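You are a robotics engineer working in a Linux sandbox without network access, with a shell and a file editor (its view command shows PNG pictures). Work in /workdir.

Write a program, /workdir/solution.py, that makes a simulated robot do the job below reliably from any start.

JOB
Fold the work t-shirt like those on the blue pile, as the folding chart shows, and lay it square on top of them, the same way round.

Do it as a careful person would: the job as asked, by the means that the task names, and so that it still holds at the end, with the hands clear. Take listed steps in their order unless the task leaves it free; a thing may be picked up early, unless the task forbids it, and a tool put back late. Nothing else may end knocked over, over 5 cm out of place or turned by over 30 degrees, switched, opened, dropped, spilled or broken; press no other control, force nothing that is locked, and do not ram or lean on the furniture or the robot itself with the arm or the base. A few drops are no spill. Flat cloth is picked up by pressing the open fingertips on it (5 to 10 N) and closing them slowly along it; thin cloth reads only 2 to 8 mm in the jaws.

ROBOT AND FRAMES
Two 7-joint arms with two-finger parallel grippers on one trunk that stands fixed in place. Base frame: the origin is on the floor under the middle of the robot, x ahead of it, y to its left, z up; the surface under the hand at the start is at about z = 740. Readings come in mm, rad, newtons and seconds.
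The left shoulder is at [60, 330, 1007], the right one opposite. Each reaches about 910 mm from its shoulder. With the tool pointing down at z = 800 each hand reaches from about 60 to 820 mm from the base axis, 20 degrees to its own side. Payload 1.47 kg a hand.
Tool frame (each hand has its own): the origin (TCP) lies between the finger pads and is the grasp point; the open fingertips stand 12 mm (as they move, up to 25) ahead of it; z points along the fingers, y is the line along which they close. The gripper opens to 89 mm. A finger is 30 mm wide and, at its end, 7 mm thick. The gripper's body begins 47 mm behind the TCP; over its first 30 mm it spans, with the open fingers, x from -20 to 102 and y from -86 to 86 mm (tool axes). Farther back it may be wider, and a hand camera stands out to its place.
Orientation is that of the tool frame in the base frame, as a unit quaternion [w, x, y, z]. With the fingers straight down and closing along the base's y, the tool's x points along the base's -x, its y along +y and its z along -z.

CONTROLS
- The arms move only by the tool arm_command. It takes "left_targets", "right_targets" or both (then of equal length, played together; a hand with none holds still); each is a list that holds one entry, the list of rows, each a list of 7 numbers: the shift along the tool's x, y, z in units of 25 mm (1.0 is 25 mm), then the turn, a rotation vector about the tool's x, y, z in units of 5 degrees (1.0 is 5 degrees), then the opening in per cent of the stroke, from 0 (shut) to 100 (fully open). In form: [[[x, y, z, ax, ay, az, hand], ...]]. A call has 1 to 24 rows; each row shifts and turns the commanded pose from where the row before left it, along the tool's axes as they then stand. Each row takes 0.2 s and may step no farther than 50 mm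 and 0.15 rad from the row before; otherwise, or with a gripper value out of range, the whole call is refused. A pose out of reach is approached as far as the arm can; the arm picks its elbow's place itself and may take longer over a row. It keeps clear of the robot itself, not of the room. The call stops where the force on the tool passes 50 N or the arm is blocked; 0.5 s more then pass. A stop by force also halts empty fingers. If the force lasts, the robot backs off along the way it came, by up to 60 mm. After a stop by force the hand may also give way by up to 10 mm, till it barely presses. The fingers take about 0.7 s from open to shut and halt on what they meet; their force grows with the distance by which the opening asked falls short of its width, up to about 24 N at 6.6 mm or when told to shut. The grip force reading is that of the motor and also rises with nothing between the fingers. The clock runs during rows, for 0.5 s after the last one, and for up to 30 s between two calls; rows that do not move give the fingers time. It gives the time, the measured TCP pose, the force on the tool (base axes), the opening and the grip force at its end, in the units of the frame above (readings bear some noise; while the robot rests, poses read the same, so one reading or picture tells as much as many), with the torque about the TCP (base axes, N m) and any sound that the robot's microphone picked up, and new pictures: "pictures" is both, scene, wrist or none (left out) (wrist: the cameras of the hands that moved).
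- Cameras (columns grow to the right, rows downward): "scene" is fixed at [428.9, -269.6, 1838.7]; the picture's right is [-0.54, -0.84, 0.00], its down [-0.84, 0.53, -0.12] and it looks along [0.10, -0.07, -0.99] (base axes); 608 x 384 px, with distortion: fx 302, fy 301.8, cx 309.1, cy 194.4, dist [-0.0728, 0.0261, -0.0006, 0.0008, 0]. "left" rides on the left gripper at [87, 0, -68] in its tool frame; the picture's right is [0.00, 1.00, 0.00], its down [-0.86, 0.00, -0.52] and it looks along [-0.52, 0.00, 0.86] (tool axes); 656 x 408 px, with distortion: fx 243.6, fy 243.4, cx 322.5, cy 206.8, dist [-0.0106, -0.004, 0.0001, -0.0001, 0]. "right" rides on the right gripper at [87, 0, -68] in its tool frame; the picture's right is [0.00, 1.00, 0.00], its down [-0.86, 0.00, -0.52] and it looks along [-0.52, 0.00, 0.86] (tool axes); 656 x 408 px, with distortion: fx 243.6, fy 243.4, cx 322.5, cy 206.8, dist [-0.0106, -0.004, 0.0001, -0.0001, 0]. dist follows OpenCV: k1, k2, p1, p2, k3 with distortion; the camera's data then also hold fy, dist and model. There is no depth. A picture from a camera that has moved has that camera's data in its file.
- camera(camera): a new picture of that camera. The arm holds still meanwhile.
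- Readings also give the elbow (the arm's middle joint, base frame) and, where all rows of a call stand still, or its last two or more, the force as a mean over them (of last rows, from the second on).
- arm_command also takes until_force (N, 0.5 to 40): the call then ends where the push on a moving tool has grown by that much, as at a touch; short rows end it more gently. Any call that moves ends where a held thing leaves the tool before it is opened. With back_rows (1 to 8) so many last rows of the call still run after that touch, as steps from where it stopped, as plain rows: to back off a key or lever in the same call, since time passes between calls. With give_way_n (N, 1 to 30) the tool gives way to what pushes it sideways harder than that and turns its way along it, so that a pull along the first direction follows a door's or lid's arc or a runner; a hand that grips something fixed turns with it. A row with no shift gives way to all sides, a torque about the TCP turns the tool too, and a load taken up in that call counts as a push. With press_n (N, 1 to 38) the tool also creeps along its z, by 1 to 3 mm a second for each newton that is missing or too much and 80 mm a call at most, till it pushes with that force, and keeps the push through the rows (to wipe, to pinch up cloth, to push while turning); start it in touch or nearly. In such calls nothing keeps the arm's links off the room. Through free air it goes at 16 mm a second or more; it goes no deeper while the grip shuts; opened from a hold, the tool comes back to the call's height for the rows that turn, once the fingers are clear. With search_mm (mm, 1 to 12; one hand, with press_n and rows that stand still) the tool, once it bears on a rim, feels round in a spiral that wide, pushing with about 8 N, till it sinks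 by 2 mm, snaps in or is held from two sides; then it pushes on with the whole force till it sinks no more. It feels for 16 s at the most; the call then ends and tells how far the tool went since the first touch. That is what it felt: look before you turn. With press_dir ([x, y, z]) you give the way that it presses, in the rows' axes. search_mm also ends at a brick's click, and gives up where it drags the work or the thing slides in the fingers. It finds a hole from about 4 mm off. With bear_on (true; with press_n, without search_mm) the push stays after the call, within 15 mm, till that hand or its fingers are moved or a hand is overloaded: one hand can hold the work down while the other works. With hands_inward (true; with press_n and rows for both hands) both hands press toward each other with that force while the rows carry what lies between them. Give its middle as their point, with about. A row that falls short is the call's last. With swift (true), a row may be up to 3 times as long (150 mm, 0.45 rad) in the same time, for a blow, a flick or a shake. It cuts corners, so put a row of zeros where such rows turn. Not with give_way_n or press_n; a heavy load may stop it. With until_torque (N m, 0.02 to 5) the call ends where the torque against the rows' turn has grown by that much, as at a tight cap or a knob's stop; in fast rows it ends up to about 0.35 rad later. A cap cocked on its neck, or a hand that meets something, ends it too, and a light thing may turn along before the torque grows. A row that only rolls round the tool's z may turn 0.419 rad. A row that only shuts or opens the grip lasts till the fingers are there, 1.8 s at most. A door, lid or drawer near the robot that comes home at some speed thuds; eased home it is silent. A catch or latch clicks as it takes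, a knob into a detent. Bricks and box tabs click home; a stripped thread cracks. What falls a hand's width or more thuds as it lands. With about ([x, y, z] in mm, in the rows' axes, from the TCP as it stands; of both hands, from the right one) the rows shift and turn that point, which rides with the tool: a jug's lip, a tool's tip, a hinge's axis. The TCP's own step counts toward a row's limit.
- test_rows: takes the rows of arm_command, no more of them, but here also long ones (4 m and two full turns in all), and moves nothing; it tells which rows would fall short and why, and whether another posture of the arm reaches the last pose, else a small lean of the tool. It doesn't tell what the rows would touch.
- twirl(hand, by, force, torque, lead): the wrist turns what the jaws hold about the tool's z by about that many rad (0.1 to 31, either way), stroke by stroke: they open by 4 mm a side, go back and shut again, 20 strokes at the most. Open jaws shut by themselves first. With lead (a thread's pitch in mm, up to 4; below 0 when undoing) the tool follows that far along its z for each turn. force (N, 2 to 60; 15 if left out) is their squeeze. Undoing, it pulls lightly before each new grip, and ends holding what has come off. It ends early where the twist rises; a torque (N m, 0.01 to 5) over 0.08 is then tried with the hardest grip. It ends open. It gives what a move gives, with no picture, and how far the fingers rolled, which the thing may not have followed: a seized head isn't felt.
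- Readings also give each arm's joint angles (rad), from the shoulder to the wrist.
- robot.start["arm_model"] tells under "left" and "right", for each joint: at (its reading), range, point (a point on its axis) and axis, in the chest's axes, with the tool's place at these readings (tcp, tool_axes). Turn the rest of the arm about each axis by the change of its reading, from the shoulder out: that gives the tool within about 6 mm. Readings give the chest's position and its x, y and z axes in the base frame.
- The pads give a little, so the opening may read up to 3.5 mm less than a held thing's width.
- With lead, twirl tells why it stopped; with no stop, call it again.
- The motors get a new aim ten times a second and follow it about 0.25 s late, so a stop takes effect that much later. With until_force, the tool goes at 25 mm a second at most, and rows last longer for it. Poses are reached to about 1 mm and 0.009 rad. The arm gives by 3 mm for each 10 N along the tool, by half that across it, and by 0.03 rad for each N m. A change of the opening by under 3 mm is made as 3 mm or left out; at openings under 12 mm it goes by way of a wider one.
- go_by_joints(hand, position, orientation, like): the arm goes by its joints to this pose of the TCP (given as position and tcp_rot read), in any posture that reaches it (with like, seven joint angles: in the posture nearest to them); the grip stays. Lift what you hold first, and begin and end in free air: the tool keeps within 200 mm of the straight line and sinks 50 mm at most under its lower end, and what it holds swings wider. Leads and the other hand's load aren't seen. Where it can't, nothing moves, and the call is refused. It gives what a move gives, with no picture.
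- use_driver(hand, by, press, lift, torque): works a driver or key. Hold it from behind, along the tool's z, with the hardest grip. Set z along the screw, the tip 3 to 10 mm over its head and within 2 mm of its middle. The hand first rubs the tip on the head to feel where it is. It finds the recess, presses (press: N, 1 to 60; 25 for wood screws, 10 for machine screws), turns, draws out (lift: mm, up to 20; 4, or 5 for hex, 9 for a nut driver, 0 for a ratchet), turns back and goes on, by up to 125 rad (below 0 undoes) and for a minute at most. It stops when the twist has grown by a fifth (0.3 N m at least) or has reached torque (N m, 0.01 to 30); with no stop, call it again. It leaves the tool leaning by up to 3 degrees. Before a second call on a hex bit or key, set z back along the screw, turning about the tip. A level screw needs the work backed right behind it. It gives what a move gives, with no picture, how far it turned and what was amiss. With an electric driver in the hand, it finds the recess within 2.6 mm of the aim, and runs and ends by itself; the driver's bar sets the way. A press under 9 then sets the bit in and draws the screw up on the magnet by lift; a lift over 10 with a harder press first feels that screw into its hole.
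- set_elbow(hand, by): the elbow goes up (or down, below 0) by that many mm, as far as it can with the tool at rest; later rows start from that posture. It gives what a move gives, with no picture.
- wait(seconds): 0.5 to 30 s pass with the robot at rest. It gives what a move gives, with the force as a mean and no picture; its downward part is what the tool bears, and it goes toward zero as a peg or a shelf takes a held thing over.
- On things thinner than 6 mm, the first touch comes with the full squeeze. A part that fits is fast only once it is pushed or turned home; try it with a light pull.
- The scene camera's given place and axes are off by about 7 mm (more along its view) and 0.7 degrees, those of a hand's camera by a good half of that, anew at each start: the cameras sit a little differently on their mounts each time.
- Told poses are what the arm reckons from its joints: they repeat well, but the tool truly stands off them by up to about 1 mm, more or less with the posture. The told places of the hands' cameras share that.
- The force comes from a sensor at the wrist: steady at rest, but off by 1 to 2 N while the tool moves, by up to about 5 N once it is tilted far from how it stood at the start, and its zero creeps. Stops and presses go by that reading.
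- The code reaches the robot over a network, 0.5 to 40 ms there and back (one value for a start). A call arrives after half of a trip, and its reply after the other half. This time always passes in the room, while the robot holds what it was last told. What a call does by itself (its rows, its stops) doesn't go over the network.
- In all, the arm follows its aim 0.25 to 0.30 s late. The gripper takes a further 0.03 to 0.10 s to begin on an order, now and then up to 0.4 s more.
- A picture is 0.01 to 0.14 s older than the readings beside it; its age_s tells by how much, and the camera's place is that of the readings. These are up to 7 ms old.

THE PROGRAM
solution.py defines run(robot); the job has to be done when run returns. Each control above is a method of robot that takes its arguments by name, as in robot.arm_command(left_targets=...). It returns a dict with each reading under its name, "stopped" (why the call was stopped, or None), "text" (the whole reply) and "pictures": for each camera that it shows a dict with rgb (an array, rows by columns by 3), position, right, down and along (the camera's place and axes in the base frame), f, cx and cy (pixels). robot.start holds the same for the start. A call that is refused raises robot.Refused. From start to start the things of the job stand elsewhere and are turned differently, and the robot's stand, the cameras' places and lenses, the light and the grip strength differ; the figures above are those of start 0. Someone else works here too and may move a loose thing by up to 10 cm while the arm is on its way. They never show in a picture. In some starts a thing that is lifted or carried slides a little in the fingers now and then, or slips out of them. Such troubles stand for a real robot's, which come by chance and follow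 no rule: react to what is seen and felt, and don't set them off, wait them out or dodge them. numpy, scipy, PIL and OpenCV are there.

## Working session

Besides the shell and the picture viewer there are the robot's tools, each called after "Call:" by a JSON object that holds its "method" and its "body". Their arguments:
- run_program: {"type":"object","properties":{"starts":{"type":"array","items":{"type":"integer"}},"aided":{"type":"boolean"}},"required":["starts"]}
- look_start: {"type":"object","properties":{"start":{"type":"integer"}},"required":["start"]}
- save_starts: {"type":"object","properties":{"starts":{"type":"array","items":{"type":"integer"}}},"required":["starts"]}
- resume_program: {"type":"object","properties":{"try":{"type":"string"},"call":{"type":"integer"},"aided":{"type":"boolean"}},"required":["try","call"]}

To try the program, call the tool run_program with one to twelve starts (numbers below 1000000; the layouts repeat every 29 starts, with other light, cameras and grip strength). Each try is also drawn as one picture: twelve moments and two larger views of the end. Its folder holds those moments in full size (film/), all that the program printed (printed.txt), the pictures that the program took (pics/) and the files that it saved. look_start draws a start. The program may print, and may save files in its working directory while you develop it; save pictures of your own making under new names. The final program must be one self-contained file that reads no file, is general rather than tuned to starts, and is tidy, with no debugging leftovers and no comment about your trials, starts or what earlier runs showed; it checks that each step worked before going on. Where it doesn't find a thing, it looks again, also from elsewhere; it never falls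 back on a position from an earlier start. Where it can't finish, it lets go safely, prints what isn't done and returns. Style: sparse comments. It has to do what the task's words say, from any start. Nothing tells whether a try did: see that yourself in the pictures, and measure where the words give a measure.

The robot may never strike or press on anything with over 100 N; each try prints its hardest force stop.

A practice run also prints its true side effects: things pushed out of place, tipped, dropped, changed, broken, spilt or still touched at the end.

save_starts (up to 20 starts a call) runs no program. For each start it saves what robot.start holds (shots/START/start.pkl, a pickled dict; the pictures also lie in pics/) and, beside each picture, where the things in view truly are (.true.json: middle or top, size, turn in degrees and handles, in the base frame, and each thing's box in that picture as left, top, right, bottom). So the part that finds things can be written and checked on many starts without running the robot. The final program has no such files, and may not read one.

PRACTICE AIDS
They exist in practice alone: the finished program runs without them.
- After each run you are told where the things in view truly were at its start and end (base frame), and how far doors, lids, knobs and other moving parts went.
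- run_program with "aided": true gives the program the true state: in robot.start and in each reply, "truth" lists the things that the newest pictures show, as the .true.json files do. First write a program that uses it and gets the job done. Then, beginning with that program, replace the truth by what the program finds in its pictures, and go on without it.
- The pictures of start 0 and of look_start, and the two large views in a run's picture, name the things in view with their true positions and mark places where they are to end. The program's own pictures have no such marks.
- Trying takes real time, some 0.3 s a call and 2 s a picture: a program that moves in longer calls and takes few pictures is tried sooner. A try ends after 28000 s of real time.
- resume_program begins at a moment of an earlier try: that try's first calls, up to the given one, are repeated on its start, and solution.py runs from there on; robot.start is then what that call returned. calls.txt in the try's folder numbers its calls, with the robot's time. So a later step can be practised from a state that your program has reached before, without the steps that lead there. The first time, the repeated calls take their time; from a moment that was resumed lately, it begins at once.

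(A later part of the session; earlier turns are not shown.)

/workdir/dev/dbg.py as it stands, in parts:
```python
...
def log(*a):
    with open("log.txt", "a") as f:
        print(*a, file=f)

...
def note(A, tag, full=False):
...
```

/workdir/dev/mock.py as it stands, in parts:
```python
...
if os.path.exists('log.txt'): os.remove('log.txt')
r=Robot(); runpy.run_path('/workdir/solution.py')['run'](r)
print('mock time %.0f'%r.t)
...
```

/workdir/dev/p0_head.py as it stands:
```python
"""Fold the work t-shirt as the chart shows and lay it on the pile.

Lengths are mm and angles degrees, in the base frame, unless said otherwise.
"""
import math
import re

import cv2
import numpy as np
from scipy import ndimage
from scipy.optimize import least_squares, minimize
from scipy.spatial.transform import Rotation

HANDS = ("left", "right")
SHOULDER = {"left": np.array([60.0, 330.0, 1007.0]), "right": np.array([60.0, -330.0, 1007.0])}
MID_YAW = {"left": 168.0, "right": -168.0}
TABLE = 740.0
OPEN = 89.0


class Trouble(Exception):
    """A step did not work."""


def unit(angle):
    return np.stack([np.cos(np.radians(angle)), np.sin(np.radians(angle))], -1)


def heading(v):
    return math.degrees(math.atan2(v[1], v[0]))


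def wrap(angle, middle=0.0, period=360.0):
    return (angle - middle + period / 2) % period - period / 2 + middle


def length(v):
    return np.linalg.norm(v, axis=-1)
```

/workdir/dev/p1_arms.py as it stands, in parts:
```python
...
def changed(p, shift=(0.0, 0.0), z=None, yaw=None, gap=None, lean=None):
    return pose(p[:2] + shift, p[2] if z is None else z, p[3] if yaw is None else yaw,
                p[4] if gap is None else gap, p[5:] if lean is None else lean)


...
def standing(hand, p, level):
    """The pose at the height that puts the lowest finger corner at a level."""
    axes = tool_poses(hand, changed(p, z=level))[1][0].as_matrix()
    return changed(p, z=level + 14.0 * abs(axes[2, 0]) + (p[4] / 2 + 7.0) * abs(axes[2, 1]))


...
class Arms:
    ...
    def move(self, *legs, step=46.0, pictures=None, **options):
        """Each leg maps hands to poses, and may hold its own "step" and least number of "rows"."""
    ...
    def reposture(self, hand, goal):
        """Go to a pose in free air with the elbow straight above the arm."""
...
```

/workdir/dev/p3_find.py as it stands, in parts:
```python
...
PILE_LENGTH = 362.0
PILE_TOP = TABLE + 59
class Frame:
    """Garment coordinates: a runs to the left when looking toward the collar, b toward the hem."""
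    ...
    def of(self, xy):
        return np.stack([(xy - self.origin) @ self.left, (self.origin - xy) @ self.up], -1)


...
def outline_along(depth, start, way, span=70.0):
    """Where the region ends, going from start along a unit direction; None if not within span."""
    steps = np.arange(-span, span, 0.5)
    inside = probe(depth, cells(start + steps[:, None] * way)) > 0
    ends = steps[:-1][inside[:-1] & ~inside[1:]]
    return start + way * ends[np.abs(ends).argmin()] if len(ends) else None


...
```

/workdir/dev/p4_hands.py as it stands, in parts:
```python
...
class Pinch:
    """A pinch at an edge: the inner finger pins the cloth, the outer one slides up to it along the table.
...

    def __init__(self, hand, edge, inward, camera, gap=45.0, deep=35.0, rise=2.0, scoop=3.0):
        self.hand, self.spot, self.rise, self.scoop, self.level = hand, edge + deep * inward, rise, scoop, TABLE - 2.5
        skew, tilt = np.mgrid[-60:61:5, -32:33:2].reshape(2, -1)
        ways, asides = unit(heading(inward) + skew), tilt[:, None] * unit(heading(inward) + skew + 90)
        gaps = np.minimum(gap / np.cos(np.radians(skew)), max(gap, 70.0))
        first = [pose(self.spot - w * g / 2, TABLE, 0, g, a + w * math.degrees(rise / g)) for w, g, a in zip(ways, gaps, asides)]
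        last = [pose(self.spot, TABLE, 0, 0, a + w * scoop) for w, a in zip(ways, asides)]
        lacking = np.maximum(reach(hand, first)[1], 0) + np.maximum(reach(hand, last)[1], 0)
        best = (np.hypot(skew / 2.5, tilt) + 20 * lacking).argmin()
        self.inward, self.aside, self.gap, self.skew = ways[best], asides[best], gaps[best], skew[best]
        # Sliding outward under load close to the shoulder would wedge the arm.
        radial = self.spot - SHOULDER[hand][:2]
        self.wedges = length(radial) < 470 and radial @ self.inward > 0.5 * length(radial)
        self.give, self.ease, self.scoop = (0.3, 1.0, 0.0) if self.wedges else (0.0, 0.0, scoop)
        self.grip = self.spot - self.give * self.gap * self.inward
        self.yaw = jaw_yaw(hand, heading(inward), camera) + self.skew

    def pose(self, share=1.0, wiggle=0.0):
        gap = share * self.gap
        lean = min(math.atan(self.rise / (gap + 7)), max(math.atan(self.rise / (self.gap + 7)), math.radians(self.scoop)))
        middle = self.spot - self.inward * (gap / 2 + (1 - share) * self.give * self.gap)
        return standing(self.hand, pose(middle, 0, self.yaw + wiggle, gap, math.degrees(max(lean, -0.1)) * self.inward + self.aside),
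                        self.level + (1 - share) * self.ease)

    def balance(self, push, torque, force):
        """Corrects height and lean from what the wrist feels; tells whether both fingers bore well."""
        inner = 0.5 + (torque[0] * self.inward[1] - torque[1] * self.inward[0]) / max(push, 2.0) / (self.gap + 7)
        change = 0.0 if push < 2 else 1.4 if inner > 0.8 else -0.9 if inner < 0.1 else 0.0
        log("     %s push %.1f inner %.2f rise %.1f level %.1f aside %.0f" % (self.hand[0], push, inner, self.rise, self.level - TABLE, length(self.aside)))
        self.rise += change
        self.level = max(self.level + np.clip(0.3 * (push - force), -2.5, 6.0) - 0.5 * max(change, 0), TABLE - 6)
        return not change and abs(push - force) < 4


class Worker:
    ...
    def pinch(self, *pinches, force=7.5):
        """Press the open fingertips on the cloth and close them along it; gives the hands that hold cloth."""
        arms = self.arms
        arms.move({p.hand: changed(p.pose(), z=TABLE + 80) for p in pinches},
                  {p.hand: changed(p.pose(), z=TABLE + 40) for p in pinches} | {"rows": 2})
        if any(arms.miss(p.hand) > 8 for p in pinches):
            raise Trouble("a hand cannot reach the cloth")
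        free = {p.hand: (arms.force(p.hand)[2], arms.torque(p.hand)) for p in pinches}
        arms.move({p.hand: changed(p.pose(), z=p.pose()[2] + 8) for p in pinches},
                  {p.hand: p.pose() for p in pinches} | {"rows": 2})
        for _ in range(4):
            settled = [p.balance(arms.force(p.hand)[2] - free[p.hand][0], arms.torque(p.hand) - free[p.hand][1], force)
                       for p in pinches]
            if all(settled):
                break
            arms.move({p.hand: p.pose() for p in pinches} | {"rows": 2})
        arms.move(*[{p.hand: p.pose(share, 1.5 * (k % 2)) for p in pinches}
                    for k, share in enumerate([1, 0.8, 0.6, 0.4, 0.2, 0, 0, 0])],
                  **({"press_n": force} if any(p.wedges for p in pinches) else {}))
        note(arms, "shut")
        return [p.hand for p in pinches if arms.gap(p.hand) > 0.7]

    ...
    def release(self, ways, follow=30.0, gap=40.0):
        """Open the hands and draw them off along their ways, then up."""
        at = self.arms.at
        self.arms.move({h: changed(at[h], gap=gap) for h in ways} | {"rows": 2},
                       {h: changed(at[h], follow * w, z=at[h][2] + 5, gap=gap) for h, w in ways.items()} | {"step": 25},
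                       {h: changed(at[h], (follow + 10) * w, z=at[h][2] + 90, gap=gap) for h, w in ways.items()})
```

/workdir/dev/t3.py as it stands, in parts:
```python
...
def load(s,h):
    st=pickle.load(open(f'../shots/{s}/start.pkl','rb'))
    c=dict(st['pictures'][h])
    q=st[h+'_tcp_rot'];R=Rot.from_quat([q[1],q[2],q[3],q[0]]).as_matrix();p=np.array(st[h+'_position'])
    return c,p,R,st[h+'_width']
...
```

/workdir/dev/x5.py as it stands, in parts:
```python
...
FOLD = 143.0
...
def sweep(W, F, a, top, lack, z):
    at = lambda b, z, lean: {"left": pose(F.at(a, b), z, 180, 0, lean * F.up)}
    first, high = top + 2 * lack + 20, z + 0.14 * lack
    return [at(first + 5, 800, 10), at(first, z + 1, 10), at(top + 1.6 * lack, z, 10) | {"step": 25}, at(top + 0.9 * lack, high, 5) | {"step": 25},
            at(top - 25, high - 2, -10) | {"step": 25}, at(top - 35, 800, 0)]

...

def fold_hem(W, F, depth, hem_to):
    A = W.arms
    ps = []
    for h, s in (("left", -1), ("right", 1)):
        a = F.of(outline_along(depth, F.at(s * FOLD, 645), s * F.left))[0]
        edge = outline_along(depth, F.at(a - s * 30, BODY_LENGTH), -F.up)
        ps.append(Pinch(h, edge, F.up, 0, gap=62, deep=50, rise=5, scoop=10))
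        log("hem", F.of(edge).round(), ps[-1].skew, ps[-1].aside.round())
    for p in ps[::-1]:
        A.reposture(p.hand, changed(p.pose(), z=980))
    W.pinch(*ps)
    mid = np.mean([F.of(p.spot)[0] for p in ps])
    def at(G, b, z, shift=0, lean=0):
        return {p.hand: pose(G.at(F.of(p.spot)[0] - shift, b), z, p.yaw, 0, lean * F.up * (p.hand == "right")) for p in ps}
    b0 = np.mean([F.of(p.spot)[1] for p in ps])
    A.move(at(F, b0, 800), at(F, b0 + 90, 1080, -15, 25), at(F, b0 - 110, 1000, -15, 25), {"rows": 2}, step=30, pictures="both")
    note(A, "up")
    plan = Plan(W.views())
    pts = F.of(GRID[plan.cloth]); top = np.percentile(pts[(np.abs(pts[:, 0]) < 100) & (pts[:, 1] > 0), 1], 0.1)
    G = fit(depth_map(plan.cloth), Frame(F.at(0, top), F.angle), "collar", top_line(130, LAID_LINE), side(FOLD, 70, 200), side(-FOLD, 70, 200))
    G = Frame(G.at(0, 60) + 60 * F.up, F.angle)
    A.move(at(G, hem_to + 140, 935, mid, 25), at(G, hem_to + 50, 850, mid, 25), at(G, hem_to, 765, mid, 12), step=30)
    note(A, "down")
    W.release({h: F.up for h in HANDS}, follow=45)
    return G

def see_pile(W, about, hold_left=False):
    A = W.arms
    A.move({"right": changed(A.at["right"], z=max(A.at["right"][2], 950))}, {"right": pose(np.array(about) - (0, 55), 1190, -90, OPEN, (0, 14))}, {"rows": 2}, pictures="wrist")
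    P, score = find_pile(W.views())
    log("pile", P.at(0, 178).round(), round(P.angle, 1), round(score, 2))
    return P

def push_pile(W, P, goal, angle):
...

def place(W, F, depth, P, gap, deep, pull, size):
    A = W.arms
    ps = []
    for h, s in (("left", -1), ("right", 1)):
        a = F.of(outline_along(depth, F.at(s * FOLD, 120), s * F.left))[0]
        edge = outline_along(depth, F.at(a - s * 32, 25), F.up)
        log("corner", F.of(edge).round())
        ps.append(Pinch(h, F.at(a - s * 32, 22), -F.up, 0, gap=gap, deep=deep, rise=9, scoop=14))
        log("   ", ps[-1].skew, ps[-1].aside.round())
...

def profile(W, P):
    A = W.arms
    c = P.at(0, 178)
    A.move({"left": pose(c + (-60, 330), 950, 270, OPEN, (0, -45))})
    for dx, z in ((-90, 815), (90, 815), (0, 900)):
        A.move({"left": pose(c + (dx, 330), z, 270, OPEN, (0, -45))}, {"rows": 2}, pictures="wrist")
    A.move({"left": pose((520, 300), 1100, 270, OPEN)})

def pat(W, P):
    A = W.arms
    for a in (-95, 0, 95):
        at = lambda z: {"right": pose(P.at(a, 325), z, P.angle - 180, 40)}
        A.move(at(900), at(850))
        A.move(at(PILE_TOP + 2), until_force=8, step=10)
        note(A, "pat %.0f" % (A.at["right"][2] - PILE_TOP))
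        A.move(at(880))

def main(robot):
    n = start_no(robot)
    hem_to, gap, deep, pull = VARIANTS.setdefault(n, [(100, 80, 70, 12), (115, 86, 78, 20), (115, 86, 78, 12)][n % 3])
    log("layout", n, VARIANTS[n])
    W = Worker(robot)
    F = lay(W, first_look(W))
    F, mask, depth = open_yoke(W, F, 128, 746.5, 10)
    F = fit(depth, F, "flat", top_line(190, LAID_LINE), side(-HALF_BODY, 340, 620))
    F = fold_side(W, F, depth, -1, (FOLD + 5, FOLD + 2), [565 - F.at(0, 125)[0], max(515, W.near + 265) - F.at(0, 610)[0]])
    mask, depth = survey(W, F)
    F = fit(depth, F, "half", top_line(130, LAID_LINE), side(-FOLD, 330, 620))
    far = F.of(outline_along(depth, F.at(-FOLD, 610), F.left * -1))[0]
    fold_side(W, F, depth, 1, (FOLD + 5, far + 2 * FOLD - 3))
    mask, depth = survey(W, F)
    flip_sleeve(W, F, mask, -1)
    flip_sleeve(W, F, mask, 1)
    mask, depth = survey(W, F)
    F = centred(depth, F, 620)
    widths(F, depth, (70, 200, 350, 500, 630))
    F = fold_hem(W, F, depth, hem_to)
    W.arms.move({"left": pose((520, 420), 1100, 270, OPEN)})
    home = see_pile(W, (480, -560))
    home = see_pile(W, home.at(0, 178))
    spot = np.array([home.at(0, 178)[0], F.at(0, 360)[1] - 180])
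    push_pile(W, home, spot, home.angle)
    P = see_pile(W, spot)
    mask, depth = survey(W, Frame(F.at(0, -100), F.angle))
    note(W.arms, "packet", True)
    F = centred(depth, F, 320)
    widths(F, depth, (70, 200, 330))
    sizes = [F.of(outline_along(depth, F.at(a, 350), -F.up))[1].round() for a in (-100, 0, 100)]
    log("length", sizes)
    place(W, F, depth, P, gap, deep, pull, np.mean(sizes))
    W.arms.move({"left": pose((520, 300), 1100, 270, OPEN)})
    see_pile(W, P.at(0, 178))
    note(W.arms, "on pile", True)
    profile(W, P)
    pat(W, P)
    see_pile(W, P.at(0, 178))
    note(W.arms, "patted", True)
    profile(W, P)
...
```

View /workdir/v/b.png

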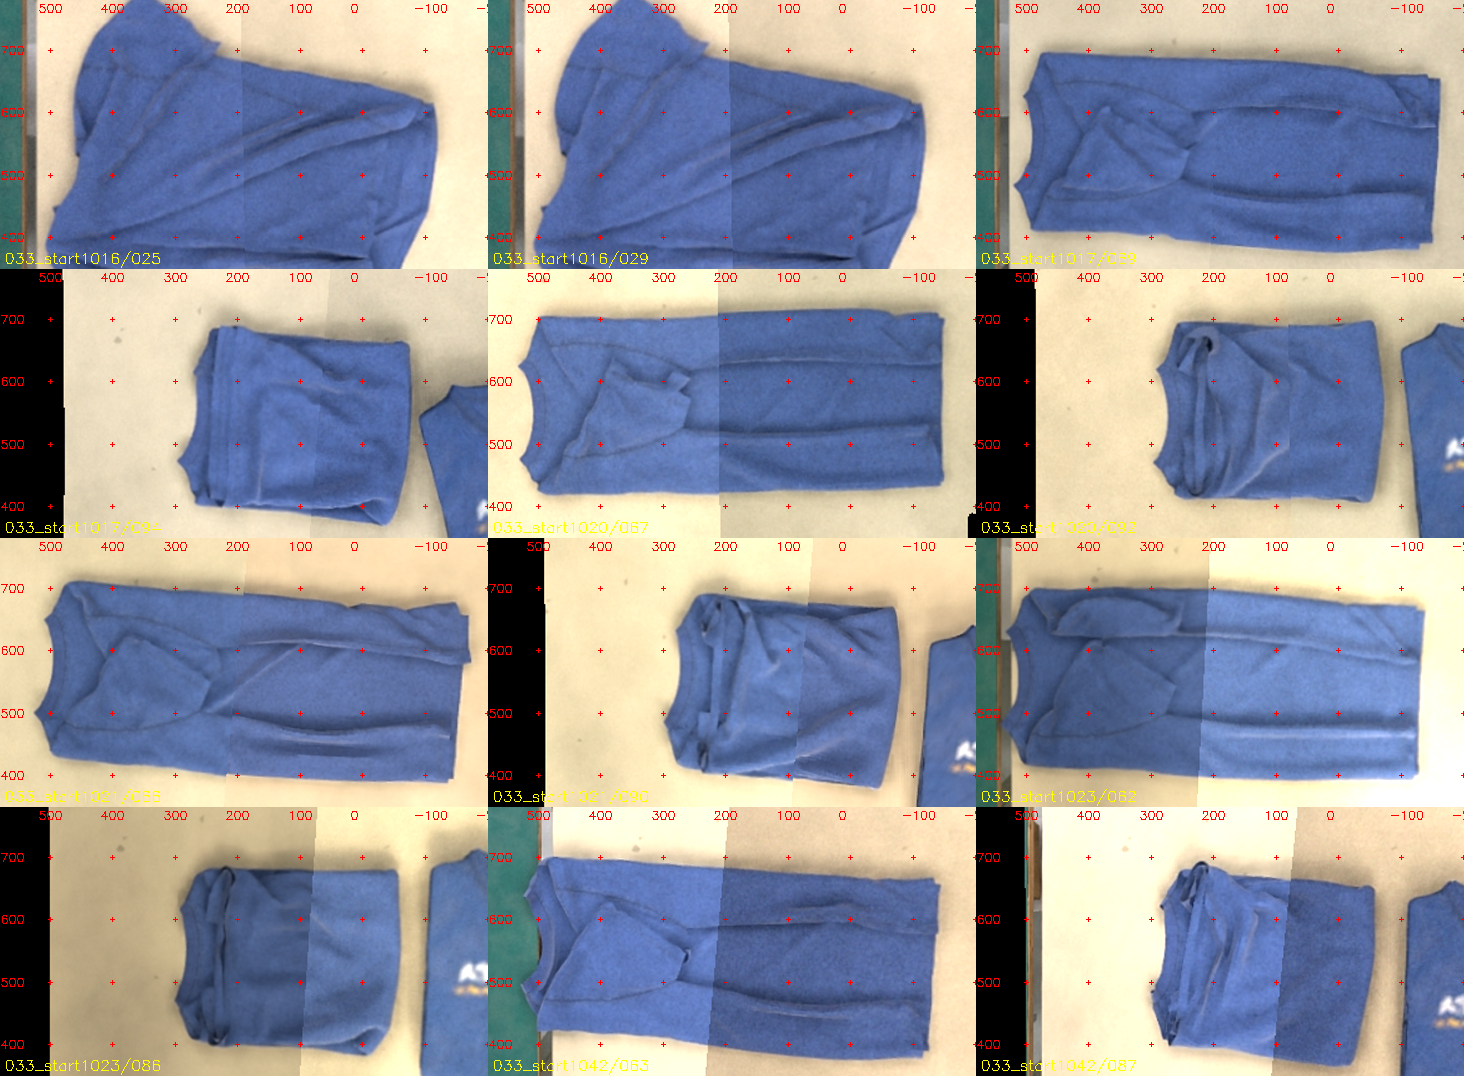

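View /workdir/v/a.png

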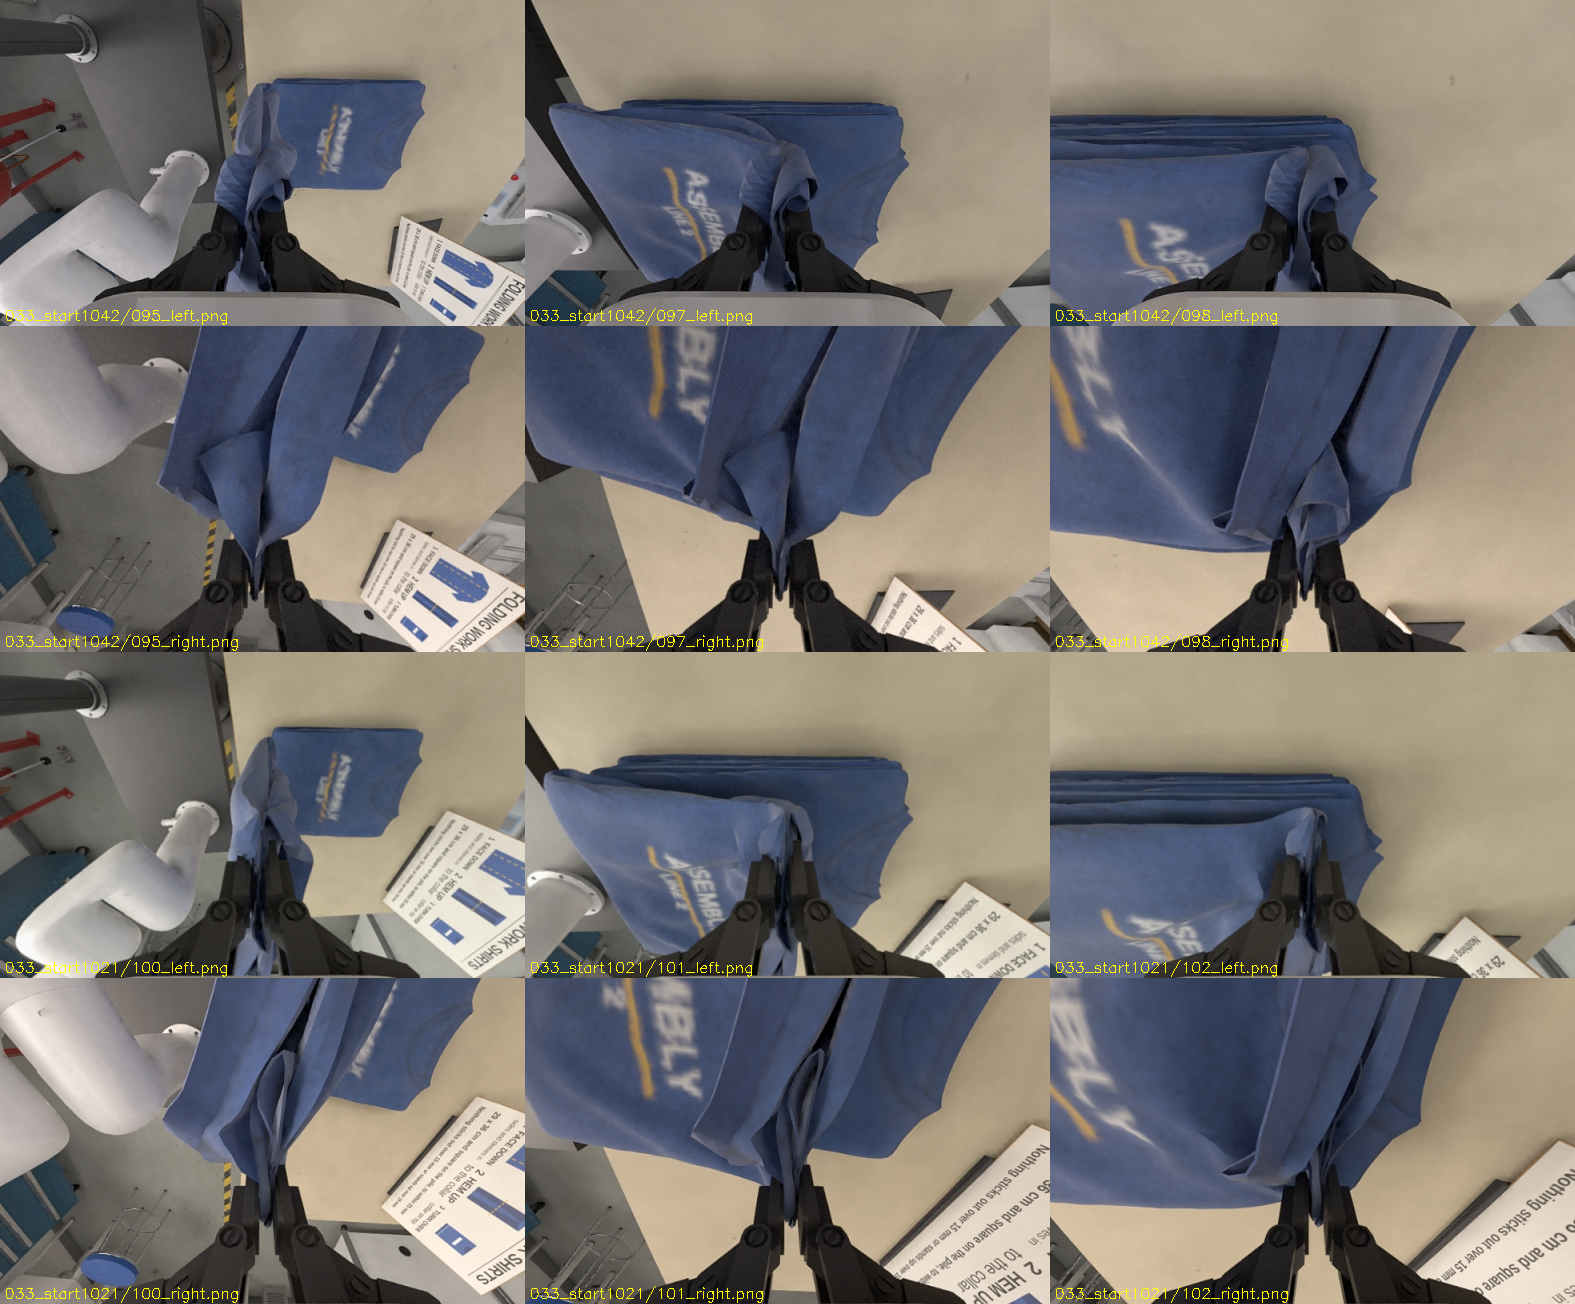

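Call:
{"method": "save_starts", "body": {"starts": [1100,1101,1102,1103,1104,1105,1106,1107,1108,1109,1110,1111,1112,1113,1114,1115,1116,1117,1118,1119]}}

```text
shots/1100: start.pkl, pics/000_scene.true.json, pics/000_right.true.json, pics/000_left.true.json
shots/1101: start.pkl, pics/000_scene.true.json, pics/000_right.true.json, pics/000_left.true.json
shots/1102: start.pkl, pics/000_scene.true.json, pics/000_right.true.json, pics/000_left.true.json
shots/1103: start.pkl, pics/000_scene.true.json, pics/000_right.true.json, pics/000_left.true.json
shots/1104: start.pkl, pics/000_scene.true.json, pics/000_right.true.json, pics/000_left.true.json
shots/1105: start.pkl, pics/000_scene.true.json, pics/000_right.true.json, pics/000_left.true.json
shots/1106: start.pkl, pics/000_scene.true.json, pics/000_right.true.json, pics/000_left.true.json
shots/1107: start.pkl, pics/000_scene.true.json, pics/000_right.true.json, pics/000_left.true.json
shots/1108: start.pkl, pics/000_scene.true.json, pics/000_right.true.json, pics/000_left.true.json
shots/1109: start.pkl, pics/000_scene.true.json, pics/000_right.true.json, pics/000_left.true.json
shots/1110: start.pkl, pics/000_scene.true.json, pics/000_right.true.json, pics/000_left.true.json
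shots/1111: start.pkl, pics/000_scene.true.json, pics/000_right.true.json, pics/000_left.true.json
shots/1112: start.pkl, pics/000_scene.true.json, pics/000_right.true.json, pics/000_left.true.json
shots/1113: start.pkl, pics/000_scene.true.json, pics/000_right.true.json, pics/000_left.true.json
shots/1114: start.pkl, pics/000_scene.true.json, pics/000_right.true.json, pics/000_left.true.json
shots/1115: start.pkl, pics/000_scene.true.json, pics/000_right.true.json, pics/000_left.true.json
shots/1116: start.pkl, pics/000_scene.true.json, pics/000_right.true.json, pics/000_left.true.json
shots/1117: start.pkl, pics/000_scene.true.json, pics/000_right.true.json, pics/000_left.true.json
shots/1118: start.pkl, pics/000_scene.true.json, pics/000_right.true.json, pics/000_left.true.json
shots/1119: start.pkl, pics/000_scene.true.json, pics/000_right.true.json, pics/000_left.true.json
```

```bash
cd /workdir/dev; python3 - <<'E'
import pickle,glob,json,numpy as np
S={}
for d in glob.glob('/workdir/shots/*'):
    n=int(d.split('/')[-1]); s=pickle.load(open(d+'/start.pkl','rb')); S[n]=[round(float(v),1) for v in s['left_position']]
    if n>=1100:
        t=json.load(open(d+'/pics/000_scene.true.json'))['things']
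        print(n,n%29,S[n],[(x['centre'][:2],x.get('yaw')) for x in t[:2]])
json.dump(S,open('starts.json','w'))
E
```

```text
1107 5 [406.6, 220.6, 1046.3] [([570.0, 93.0], None), ([526.0, -477.0], -86.0)]
1109 7 [427.7, 175.7, 1016.1] [([440.0, 14.0], None), ([469.0, -556.0], -85.0)]
1117 15 [433.9, 161.4, 1031.6] [([438.0, 26.0], None)]
1105 3 [423.5, 186.0, 1040.3] [([570.0, -8.0], None), ([560.0, -534.0], -84.0)]
1104 2 [370.8, 125.4, 1080.9] [([445.0, -21.0], None), ([449.0, -570.0], -79.0)]
1112 10 [446.1, 122.1, 1038.3] [([418.0, 57.0], None), ([414.0, -558.0], -92.0)]
1118 16 [446.0, 123.6, 986.3] [([481.0, -22.0], None), ([453.0, -574.0], -99.0)]
1110 8 [450.4, 106.7, 1013.7] [([485.0, -43.0], None)]
1119 17 [489.3, 214.8, 992.8] [([486.0, 18.0], None)]
1102 0 [382.6, 83.2, 1057.4] [([579.0, -48.0], None)]
1106 4 [427.4, 177.2, 1066.4] [([469.0, 15.0], None)]
1111 9 [618.9, 213.4, 982.7] [([391.0, -26.0], None), ([460.0, -512.0], -96.0)]
1101 28 [451.4, 102.1, 1042.9] [([433.0, -54.0], None), ([438.0, -655.0], -81.0)]
1113 11 [438.6, 147.5, 996.1] [([479.0, 3.0], None), ([489.0, -524.0], -95.0)]
1100 27 [451.4, 105.0, 1009.7] [([527.0, -84.0], None), ([474.0, -619.0], -94.0)]
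1116 14 [444.0, 131.4, 1060.8] [([481.0, -60.0], None)]
1108 6 [405.4, 223.4, 1051.6] [([445.0, 88.0], None), ([446.0, -517.0], -97.0)]
1115 13 [436.7, 240.6, 1017.0] [([421.0, 86.0], None)]
1114 12 [441.4, 139.1, 1018.5] [([479.0, 5.0], None), ([457.0, -532.0], -87.0)]
1103 1 [442.5, 134.3, 984.6] [([406.0, -12.0], None)]
```

```bash
cd /workdir/dev; python3 - <<'E'
import json,re
S={int(k):v for k,v in json.load(open('starts.json')).items() if int(k)>=1100}
d=open('dbg.py').read()
d=re.sub(r"STARTS = \{.*\}\n","STARTS = %r\n"%S,d)
open('dbg.py','w').write(d)

h=open('p4_hands.py').read()
h=h.replace("rise=2.0, scoop=3.0):\n        self.hand, self.spot, self.rise, self.scoop, self.level = hand, edge + deep * inward, rise, scoop, TABLE - 2.5",
 "rise=2.0, scoop=3.0, lead=0.0, base=TABLE):\n        self.hand, self.spot, self.rise, self.lead, self.base, self.level = hand, edge + deep * inward, rise, lead, base, base - 2.5")
h=h.replace("TABLE - 6)","self.base - 6)").replace("self.level - TABLE","self.level - self.base")
h=h.replace("    def balance(","""    def ploughing(self, share):
        \"\"\"The inner finger is still raised while the outer one pushes the edge up.\"\"\"
        p = self.pose()
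        return standing(self.hand, changed(p, -share * self.lead * self.inward, lean=p[5:] + 9.0 * self.inward), self.level + 0.7)

    def balance(""")
h=h.replace("""        arms.move({p.hand: changed(p.pose(), z=TABLE + 80) for p in pinches},
                  {p.hand: changed(p.pose(), z=TABLE + 40) for p in pinches} | {"rows": 2})""",
"""        first = {p.hand: p.ploughing(1) if p.lead else p.pose() for p in pinches}
        arms.move({h: changed(p, z=p[2] + 80) for h, p in first.items()},
                  {h: changed(p, z=p[2] + 40) for h, p in first.items()} | {"rows": 2})""")
h=h.replace("""        arms.move({p.hand: changed(p.pose(), z=p.pose()[2] + 8) for p in pinches},
                  {p.hand: p.pose() for p in pinches} | {"rows": 2})""",
"""        plough = [first | {"rows": 2}, {p.hand: p.ploughing(0) for p in pinches} | {"step": 10}] * bool(pinches[0].lead)
        arms.move({h: changed(p, z=p[2] + 8) for h, p in first.items()}, *plough,
                  {p.hand: p.pose() for p in pinches} | {"rows": 2})""")
h+='''    def smooth_off(self, ways, follow, z, gap=50.0):
        """Open the hands ahead of the trailing finger, which then strokes the held end flat."""
        at = self.arms.at
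        def gone(way, height):
            return {h: changed(at[h], (way + gap / 2 - 3) * w, z=height, gap=gap) for h, w in ways.items()}
        self.arms.move(gone(0, z) | {"rows": 3}, gone(follow, z) | {"step": 22}, gone(follow + 10, z + 90))

'''
open('p4_hands.py','w').write(h)

s=open('x5.py').read()
s=s.replace('''    return [at(first + 5, 800, 10), at(first, z + 1, 10), at(top + 1.6''','''    hold = standing("right", pose(F.at(a, 450), 0, -180, 40, 10 * F.up), TABLE + 0.5)
    hold = standing("right", pose(F.at(a, 450), 0, -180, 0, 12 * F.up), TABLE + 0.5)
    over = {"right": changed(hold, z=800)}
    return [at(first + 5, 800, 10) | over, at(first + 5, 770, 10) | {"right": changed(hold, z=hold[2] + 8)}, at(first, z + 1, 10) | {"right": hold, "rows": 2}, at(top + 1.6''').replace("at(top - 35, 800, 0)]","at(top - 35, 800, 0) | over]")
s=s.replace("def fold_hem(W, F, depth, hem_to):","def fold_hem(W, F, depth, hem_to, drag):")
s=s.replace("at(F, b0 + 90, 1080, -15, 25), at(F, b0 - 110, 1000, -15, 25)","at(F, b0 + drag - 145, 1080, -15, 25), at(F, b0 + drag - 345, 1000, -15, 25)")
s=s.replace("W.release({h: F.up for h in HANDS}, follow=45)","W.smooth_off({h: F.up for h in HANDS}, 60, 757)")
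i=s.index("def place("); j=s.index("def profile(")
s=s[:i]+'''def place(W, F, depth, P, end, gap, deep, lead, size):
    """end: 1 takes the collar end, -1 the folded end."""
    A = W.arms
    ps = []
    for h, s in (("left", -1), ("right", 1)):
        a = F.of(outline_along(depth, F.at(s * FOLD, 120 if end > 0 else 300), s * F.left))[0]
        edge = F.at(a - s * 32, 22) if end > 0 else outline_along(depth, F.at(a - s * 36, size), -F.up)
        ps.append(Pinch(h, edge, -end * F.up, 0, gap=gap, deep=deep, rise=9, scoop=14, lead=lead))
        log("corner", F.of(edge).round(), ps[-1].skew, ps[-1].aside.round())
    for p in ps:
        A.reposture(p.hand, changed(p.pose(), (0, -150 * (p.hand == "right" and end > 0)), z=900))
    W.pinch(*ps)
    b0 = np.mean([F.of(p.spot)[1] for p in ps])
    mid = np.mean([F.of(p.spot)[0] for p in ps])
    turn = wrap(P.angle + 180 - F.angle, 90) if end > 0 else wrap(P.angle + 180 - F.angle, 90)
    def at(c, t, z, lean=0):
        G = Frame(c, F.angle + t * turn)
        return {p.hand: pose(G.at(F.of(p.spot)[0] - mid, (1 - 2 * t) * (F.of(p.spot)[1] - b0)), z, p.yaw + t * turn, 0, lean * G.up * (p.hand == "right")) for p in ps}
    held = b0 - 22 if end > 0 else b0 + 8
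    hang = size - held - 12 if end > 0 else held
    high = PILE_TOP + hang + 55
    start = PILE_LENGTH + 25 if end > 0 else -15
    last = held if end > 0 else held + (366 - size) / 2
    above = F.at(mid, b0 + end * 180)
    A.move(at(F.at(mid, b0), 0, 800, 5), at(F.at(mid, b0 + end * 80), 0.1, 930, 25), at(above, 0.25, high, 25), step=30)
    note(A, "lifted")
    A.move(*[at(above * (1 - t) + t * P.at(0, start) + (end * 50 * math.sin(math.pi * t), 0), 0.25 + 0.75 * t, high, max(25 - 60 * t, 0)) for t in np.linspace(0.2, 1, 5)], {"rows": 4}, step=30, pictures="wrist")
    note(A, "carried", True)
    A.move(at(P.at(0, start), 1, PILE_TOP + hang), at(P.at(0, last + end * 90), 1, PILE_TOP + 85), step=25, pictures="wrist")
    A.move(at(P.at(0, last + end * 25), 1, PILE_TOP + 35), at(P.at(0, last), 1, PILE_TOP + 17), step=20, pictures="wrist")
    note(A, "placed", True)
    W.smooth_off({h: end * P.up for h in HANDS}, deep + 25, PILE_TOP + 17)

def pull(W, P, gap, force, by):
    A = W.arms
    ps = [Pinch(h, P.at(s * 100, 60), -P.up, 90, gap=gap, deep=gap, rise=0, scoop=0, base=PILE_TOP + 9) for h, s in (("left", 1), ("right", -1))]
    log("pull", [p.skew for p in ps])
    A.move({p.hand: changed(p.pose(), z=950) for p in ps})
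    W.pinch(*ps, force=force)
    A.move({h: changed(A.at[h], z=PILE_TOP + 45) for h in HANDS}, {h: changed(A.at[h], by * P.up, z=PILE_TOP + 45) for h in HANDS},
           {h: changed(A.at[h], (by + 10) * P.up, z=PILE_TOP + 17) for h in HANDS}, step=15, pictures="wrist")
    note(A, "pulled")
    W.smooth_off({h: P.up for h in HANDS}, 70, PILE_TOP + 17)

'''+s[j:]
s=s.replace("for dx, z in ((-90, 815), (90, 815), (0, 900)):","for dx, z in ((0, 815), (0, 900)):")
s=s.replace("    hem_to, gap, deep, pull = VARIANTS.setdefault(n, [(100, 80, 70, 12), (115, 86, 78, 20), (115, 86, 78, 12)][n % 3])\n","    end, hem_to, gap, deep, lead, pulling = VARIANTS[n]\n")
s=s.replace("F = fold_hem(W, F, depth, hem_to)","F = fold_hem(W, F, depth, hem_to, 235 if end > 0 else 130)")
s=s.replace("spot = np.array([home.at(0, 178)[0], F.at(0, 360)[1] - 180])","spot = np.array([max(home.at(0, 178)[0] - 50, W.near + 200), F.at(0, 320 + hem_to / 2)[1] - (175 if end > 0 else 235)])")
s=s.replace("place(W, F, depth, P, gap, deep, pull, np.mean(sizes))","place(W, F, depth, P, end, gap, deep, lead, np.mean(sizes))")
i=s.index("    pat(W, P)\n")
s=s[:i]+'''    if pulling:
        push_pile(W, P, P.at(0, 178) + (0, 150), P.angle)
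        P = Frame(P.origin + (0, 150), P.angle)
        see_pile(W, P.at(0, 178))
        note(W.arms, "moved", True)
        pull(W, P, *pulling)
        W.arms.move({"left": pose((520, 400), 1100, 270, OPEN)})
        see_pile(W, P.at(0, 178))
        note(W.arms, "after", True)

VARIANTS = {1100: (1, 152, 86, 112, 36, None), 1101: (1, 152, 86, 112, 36, None), 1102: (1, 145, 86, 105, 0, None),
            1103: (-1, 112, 70, 50, 0, None), 1104: (-1, 112, 70, 50, 0, None), 1105: (1, 105, 80, 70, 0, (30, 5.0, 45)),
            1106: (1, 105, 80, 70, 0, (40, 6.0, 45)), 1107: (-1, 112, 62, 42, 0, None)}
'''
open('x6.py','w').write(s)
E
./mk.sh p0_head.py p1_arms.py p2_eyes.py p3_find.py p4_hands.py dbg.py x6.py tail.py; for n in 1100 1103 1105; do sed "s/n = start_no(robot)/n = $n/" ../solution.py > /tmp/sol.py; sed 's#/workdir/solution.py#/tmp/sol.py#' mock.py > /tmp/mock_.py; PYTHONPATH=. N=7 python3 /tmp/mock_.py 027_start22 "['000','005','006','019','031','031','045','045','055','063','069','005','005','005','072','072','072','072','072','005','005']"; done
```

```text
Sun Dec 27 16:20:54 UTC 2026Traceback (most recent call last):
  File "/tmp/mock_.py", line 5, in <module>
    from tl import loadpic
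  File "/workdir/dev/tl.py", line 1, in <module>
    import json, pickle, numpy as np, cv2, glob, os
ModuleNotFoundError: No module named 'cv2'
Traceback (most recent call last):
  File "/tmp/mock_.py", line 5, in <module>
    from tl import loadpic
  File "/workdir/dev/tl.py", line 1, in <module>
    import json, pickle, numpy as np, cv2, glob, os
ModuleNotFoundError: No module named 'cv2'
Traceback (most recent call last):
  File "/tmp/mock_.py", line 5, in <module>
    from tl import loadpic
  File "/workdir/dev/tl.py", line 1, in <module>
    import json, pickle, numpy as np, cv2, glob, os
ModuleNotFoundError: No module named 'cv2'
```

```bash
cd /workdir/dev; sed -i "s#runpy.run_path('/workdir/solution.py')#runpy.run_path(os.environ.get('SOL','/workdir/solution.py'))#" mock.py; for n in 1100 1103 1105; do sed "s/n = start_no(robot)/n = $n/" ../solution.py > /tmp/sol.py; SOL=/tmp/sol.py N=7 python3 mock.py 027_start22 "['000','005','006','019','031','031','045','045','055','063','069','005','005','005','072','072','072','072','072','005','005']"; done
```

```text
pile [ 445. -666.] -5.9 0.84
centred [548. 301.] 87.2
edges [[145, -158], [142, -139], [148, -127]]
length [(336.0), (345.0), (342.0)]
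corner [-107.   22.] 0 [ 0. -0.]
corner [115.  22.] 0 [ 0. -0.]
pile [ 445. -666.] -5.9 0.84
mock time 209
pile [ 445. -666.] -5.9 0.84
centred [548. 301.] 87.2
edges [[145, -158], [142, -139], [148, -127]]
length [(336.0), (345.0), (342.0)]
corner [-118.  332.] 0 [-0.  0.]
corner [112. 340.] 0 [-0.  0.]
pile [ 445. -666.] -5.9 0.84
mock time 189
length [(336.0), (345.0), (342.0)]
corner [-107.   22.] 0 [ 0. -0.]
corner [115.  22.] 10 [4. 0.]
pile [ 445. -666.] -5.9 0.84
pile [ 445. -666.] -5.9 0.84
pull [(20), (0)]
pile [ 445. -666.] -5.9 0.84
mock time 268
```

Call:
{"method": "run_program", "body": {"starts": [1100,1101,1102,1103,1104,1105,1106,1107], "aided": true}}

```text
start 1100: the program ran to its end; ended at 249 s after 88 calls; force stops 0; side effects: ws pile was pushed out of place; picture: runs/035_start1100/film.png
truly, at the start (base frame, mm): work t-shirt middle [527.0, -84.0, 751.0], its own corners (two of the hem, then the upper outer ends) [[677.0, -54.0, 766.0], [420.0, 14.0, 790.0], [672.0, -362.0, 741.0], [377.0, 205.0, 741.0]], the middle of its top edge [694.0, 19.0, 742.0], 47% lying open; folded work t-shirt middle [474.0, -619.0, 789.0], turned -94.0 degrees; folded work t-shirt middle [491.0, -623.0, 769.0], turned -93.0 degrees; folded work t-shirt middle [484.0, -621.0, 749.0], turned -95.0 degrees
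truly, at the end (base frame, mm): work t-shirt middle [472.0, -285.0, 812.0], its own corners (two of the hem, then the upper outer ends) [[613.0, -227.0, 805.0], [594.0, -319.0, 835.0], [497.0, -230.0, 809.0], [499.0, -316.0, 818.0]], the middle of its top edge [577.0, -302.0, 838.0], 26% lying open; folded work t-shirt middle [457.0, -288.0, 789.0], turned -94.0 degrees; folded work t-shirt middle [474.0, -289.0, 769.0], turned -92.0 degrees

start 1101: the program ran to its end; ended at 235 s after 85 calls; force stops 0; side effects: ws pile was pushed out of place; picture: runs/035_start1101/film.png
truly, at the start (base frame, mm): work t-shirt middle [433.0, -54.0, 751.0], its own corners (two of the hem, then the upper outer ends) [[581.0, -17.0, 766.0], [322.0, 39.0, 790.0], [590.0, -325.0, 741.0], [271.0, 228.0, 741.0]], the middle of its top edge [595.0, 56.0, 742.0], 47% lying open; folded work t-shirt middle [438.0, -655.0, 789.0], turned -81.0 degrees; folded work t-shirt middle [452.0, -649.0, 769.0], turned -80.0 degrees; folded work t-shirt middle [446.0, -642.0, 749.0], turned -83.0 degrees
truly, at the end (base frame, mm): work t-shirt middle [384.0, -297.0, 811.0], its own corners (two of the hem, then the upper outer ends) [[492.0, -206.0, 811.0], [533.0, -322.0, 805.0], [425.0, -230.0, 811.0], [429.0, -325.0, 809.0]], the middle of its top edge [533.0, -282.0, 800.0], 28% lying open; folded work t-shirt middle [399.0, -289.0, 789.0], turned -81.0 degrees; folded work t-shirt middle [413.0, -282.0, 769.0], turned -80.0 degrees

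start 1102: the program ran to its end; ended at 242 s after 87 calls; force stops 0; side effects: ws pile was pushed out of place; picture: runs/035_start1102/film.png
truly, at the start (base frame, mm): work t-shirt middle [579.0, -48.0, 751.0], its own corners (two of the hem, then the upper outer ends) [[728.0, -13.0, 766.0], [469.0, 47.0, 790.0], [733.0, -321.0, 741.0], [420.0, 236.0, 741.0]], the middle of its top edge [742.0, 61.0, 742.0], 47% lying open
truly, at the end (base frame, mm): work t-shirt middle [499.0, -264.0, 811.0], its own corners (two of the hem, then the upper outer ends) [[625.0, -171.0, 811.0], [663.0, -280.0, 805.0], [516.0, -215.0, 817.0], [527.0, -281.0, 808.0]], the middle of its top edge [664.0, -250.0, 800.0], 27% lying open; folded work t-shirt middle [499.0, -266.0, 789.0], turned -85.0 degrees; folded work t-shirt middle [514.0, -258.0, 769.0], turned -84.0 degrees

start 1103: the program ran to its end; ended at 231 s after 85 calls; force stops 0; side effects: ws pile was pushed out of place; picture: runs/035_start1103/film.png
truly, at the start (base frame, mm): work t-shirt middle [406.0, -12.0, 751.0], its own corners (two of the hem, then the upper outer ends) [[555.0, 20.0, 766.0], [297.0, 84.0, 790.0], [556.0, -288.0, 741.0], [252.0, 273.0, 741.0]], the middle of its top edge [571.0, 94.0, 742.0], 47% lying open
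truly, at the end (base frame, mm): work t-shirt middle [380.0, -219.0, 813.0], its own corners (two of the hem, then the upper outer ends) [[516.0, -85.0, 805.0], [523.0, -272.0, 803.0], [459.0, -221.0, 821.0], [463.0, -203.0, 831.0]], the middle of its top edge [552.0, -210.0, 800.0], 29% lying open; folded work t-shirt middle [401.0, -217.0, 789.0], turned -89.0 degrees; folded work t-shirt middle [417.0, -213.0, 769.0], turned -88.0 degrees; folded work t-shirt middle [412.0, -214.0, 749.0], turned -89.0 degrees
FAILED

start 1104: the program ran to its end; ended at 244 s after 85 calls; force stops 0; side effects: ws pile was pushed out of place; picture: runs/035_start1104/film.png
truly, at the start (base frame, mm): work t-shirt middle [445.0, -21.0, 751.0], its own corners (two of the hem, then the upper outer ends) [[590.0, 29.0, 766.0], [326.0, 62.0, 790.0], [625.0, -278.0, 741.0], [259.0, 246.0, 741.0]], the middle of its top edge [597.0, 103.0, 742.0], 47% lying open; folded work t-shirt middle [449.0, -570.0, 789.0], turned -79.0 degrees; folded work t-shirt middle [463.0, -566.0, 769.0], turned -78.0 degrees; folded work t-shirt middle [457.0, -559.0, 749.0], turned -81.0 degrees
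truly, at the end (base frame, mm): work t-shirt middle [380.0, -238.0, 810.0], its own corners (two of the hem, then the upper outer ends) [[472.0, -76.0, 800.0], [541.0, -313.0, 808.0], [456.0, -232.0, 817.0], [466.0, -204.0, 818.0]], the middle of its top edge [554.0, -211.0, 800.0], 31% lying open; folded work t-shirt middle [399.0, -230.0, 789.0], turned -78.0 degrees; folded work t-shirt middle [413.0, -226.0, 769.0], turned -77.0 degrees

start 1105: the program ran to its end; ended at 56 s after 16 calls; force stops 1, the hardest at 50 N; side effects: ws tee is still touched; picture: runs/035_start1105/film.png
truly, at the start (base frame, mm): work t-shirt middle [570.0, -8.0, 751.0], its own corners (two of the hem, then the upper outer ends) [[717.0, 35.0, 766.0], [455.0, 81.0, 790.0], [738.0, -273.0, 741.0], [397.0, 267.0, 741.0]], the middle of its top edge [728.0, 109.0, 742.0], 47% lying open; folded work t-shirt middle [560.0, -534.0, 789.0], turned -84.0 degrees
truly, at the end (base frame, mm): work t-shirt middle [498.0, 233.0, 738.0], its own corners (two of the hem, then the upper outer ends) [[693.0, -98.0, 751.0], [281.0, -79.0, 713.0], [270.0, 411.0, 610.0], [810.0, 373.0, 741.0]], the middle of its top edge [488.0, 429.0, 758.0], 78% lying open
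FAILED

start 1106: the program ran to its end; ended at 274 s after 103 calls; force stops 0; side effects: ws pile was pushed out of place; picture: runs/035_start1106/film.png
truly, at the start (base frame, mm): work t-shirt middle [469.0, 15.0, 751.0], its own corners (two of the hem, then the upper outer ends) [[619.0, 46.0, 766.0], [362.0, 113.0, 790.0], [615.0, -263.0, 741.0], [319.0, 303.0, 741.0]], the middle of its top edge [636.0, 118.0, 742.0], 47% lying open
truly, at the end (base frame, mm): work t-shirt middle [431.0, -115.0, 812.0], its own corners (two of the hem, then the upper outer ends) [[574.0, -34.0, 805.0], [555.0, -168.0, 812.0], [432.0, -70.0, 807.0], [440.0, -164.0, 815.0]], the middle of its top edge [585.0, -120.0, 800.0], 26% lying open; folded work t-shirt middle [405.0, -116.0, 789.0], turned -91.0 degrees; folded work t-shirt middle [421.0, -115.0, 769.0], turned -90.0 degrees

start 1107: the program ran to its end; ended at 228 s after 85 calls; force stops 0; side effects: ws pile was pushed out of place; picture: runs/035_start1107/film.png
truly, at the start (base frame, mm): work t-shirt middle [570.0, 93.0, 751.0], its own corners (two of the hem, then the upper outer ends) [[722.0, 76.0, 766.0], [497.0, 218.0, 790.0], [624.0, -217.0, 741.0], [515.0, 413.0, 741.0]], the middle of its top edge [760.0, 140.0, 742.0], 47% lying open; folded work t-shirt middle [526.0, -477.0, 789.0], turned -86.0 degrees; folded work t-shirt middle [541.0, -470.0, 769.0], turned -85.0 degrees
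truly, at the end (base frame, mm): work t-shirt middle [474.0, -199.0, 812.0], its own corners (two of the hem, then the upper outer ends) [[604.0, -65.0, 805.0], [612.0, -270.0, 807.0], [551.0, -189.0, 805.0], [547.0, -188.0, 827.0]], the middle of its top edge [646.0, -169.0, 800.0], 30% lying open; folded work t-shirt middle [500.0, -201.0, 789.0], turned -84.0 degrees; folded work t-shirt middle [515.0, -192.0, 769.0], turned -84.0 degrees
```

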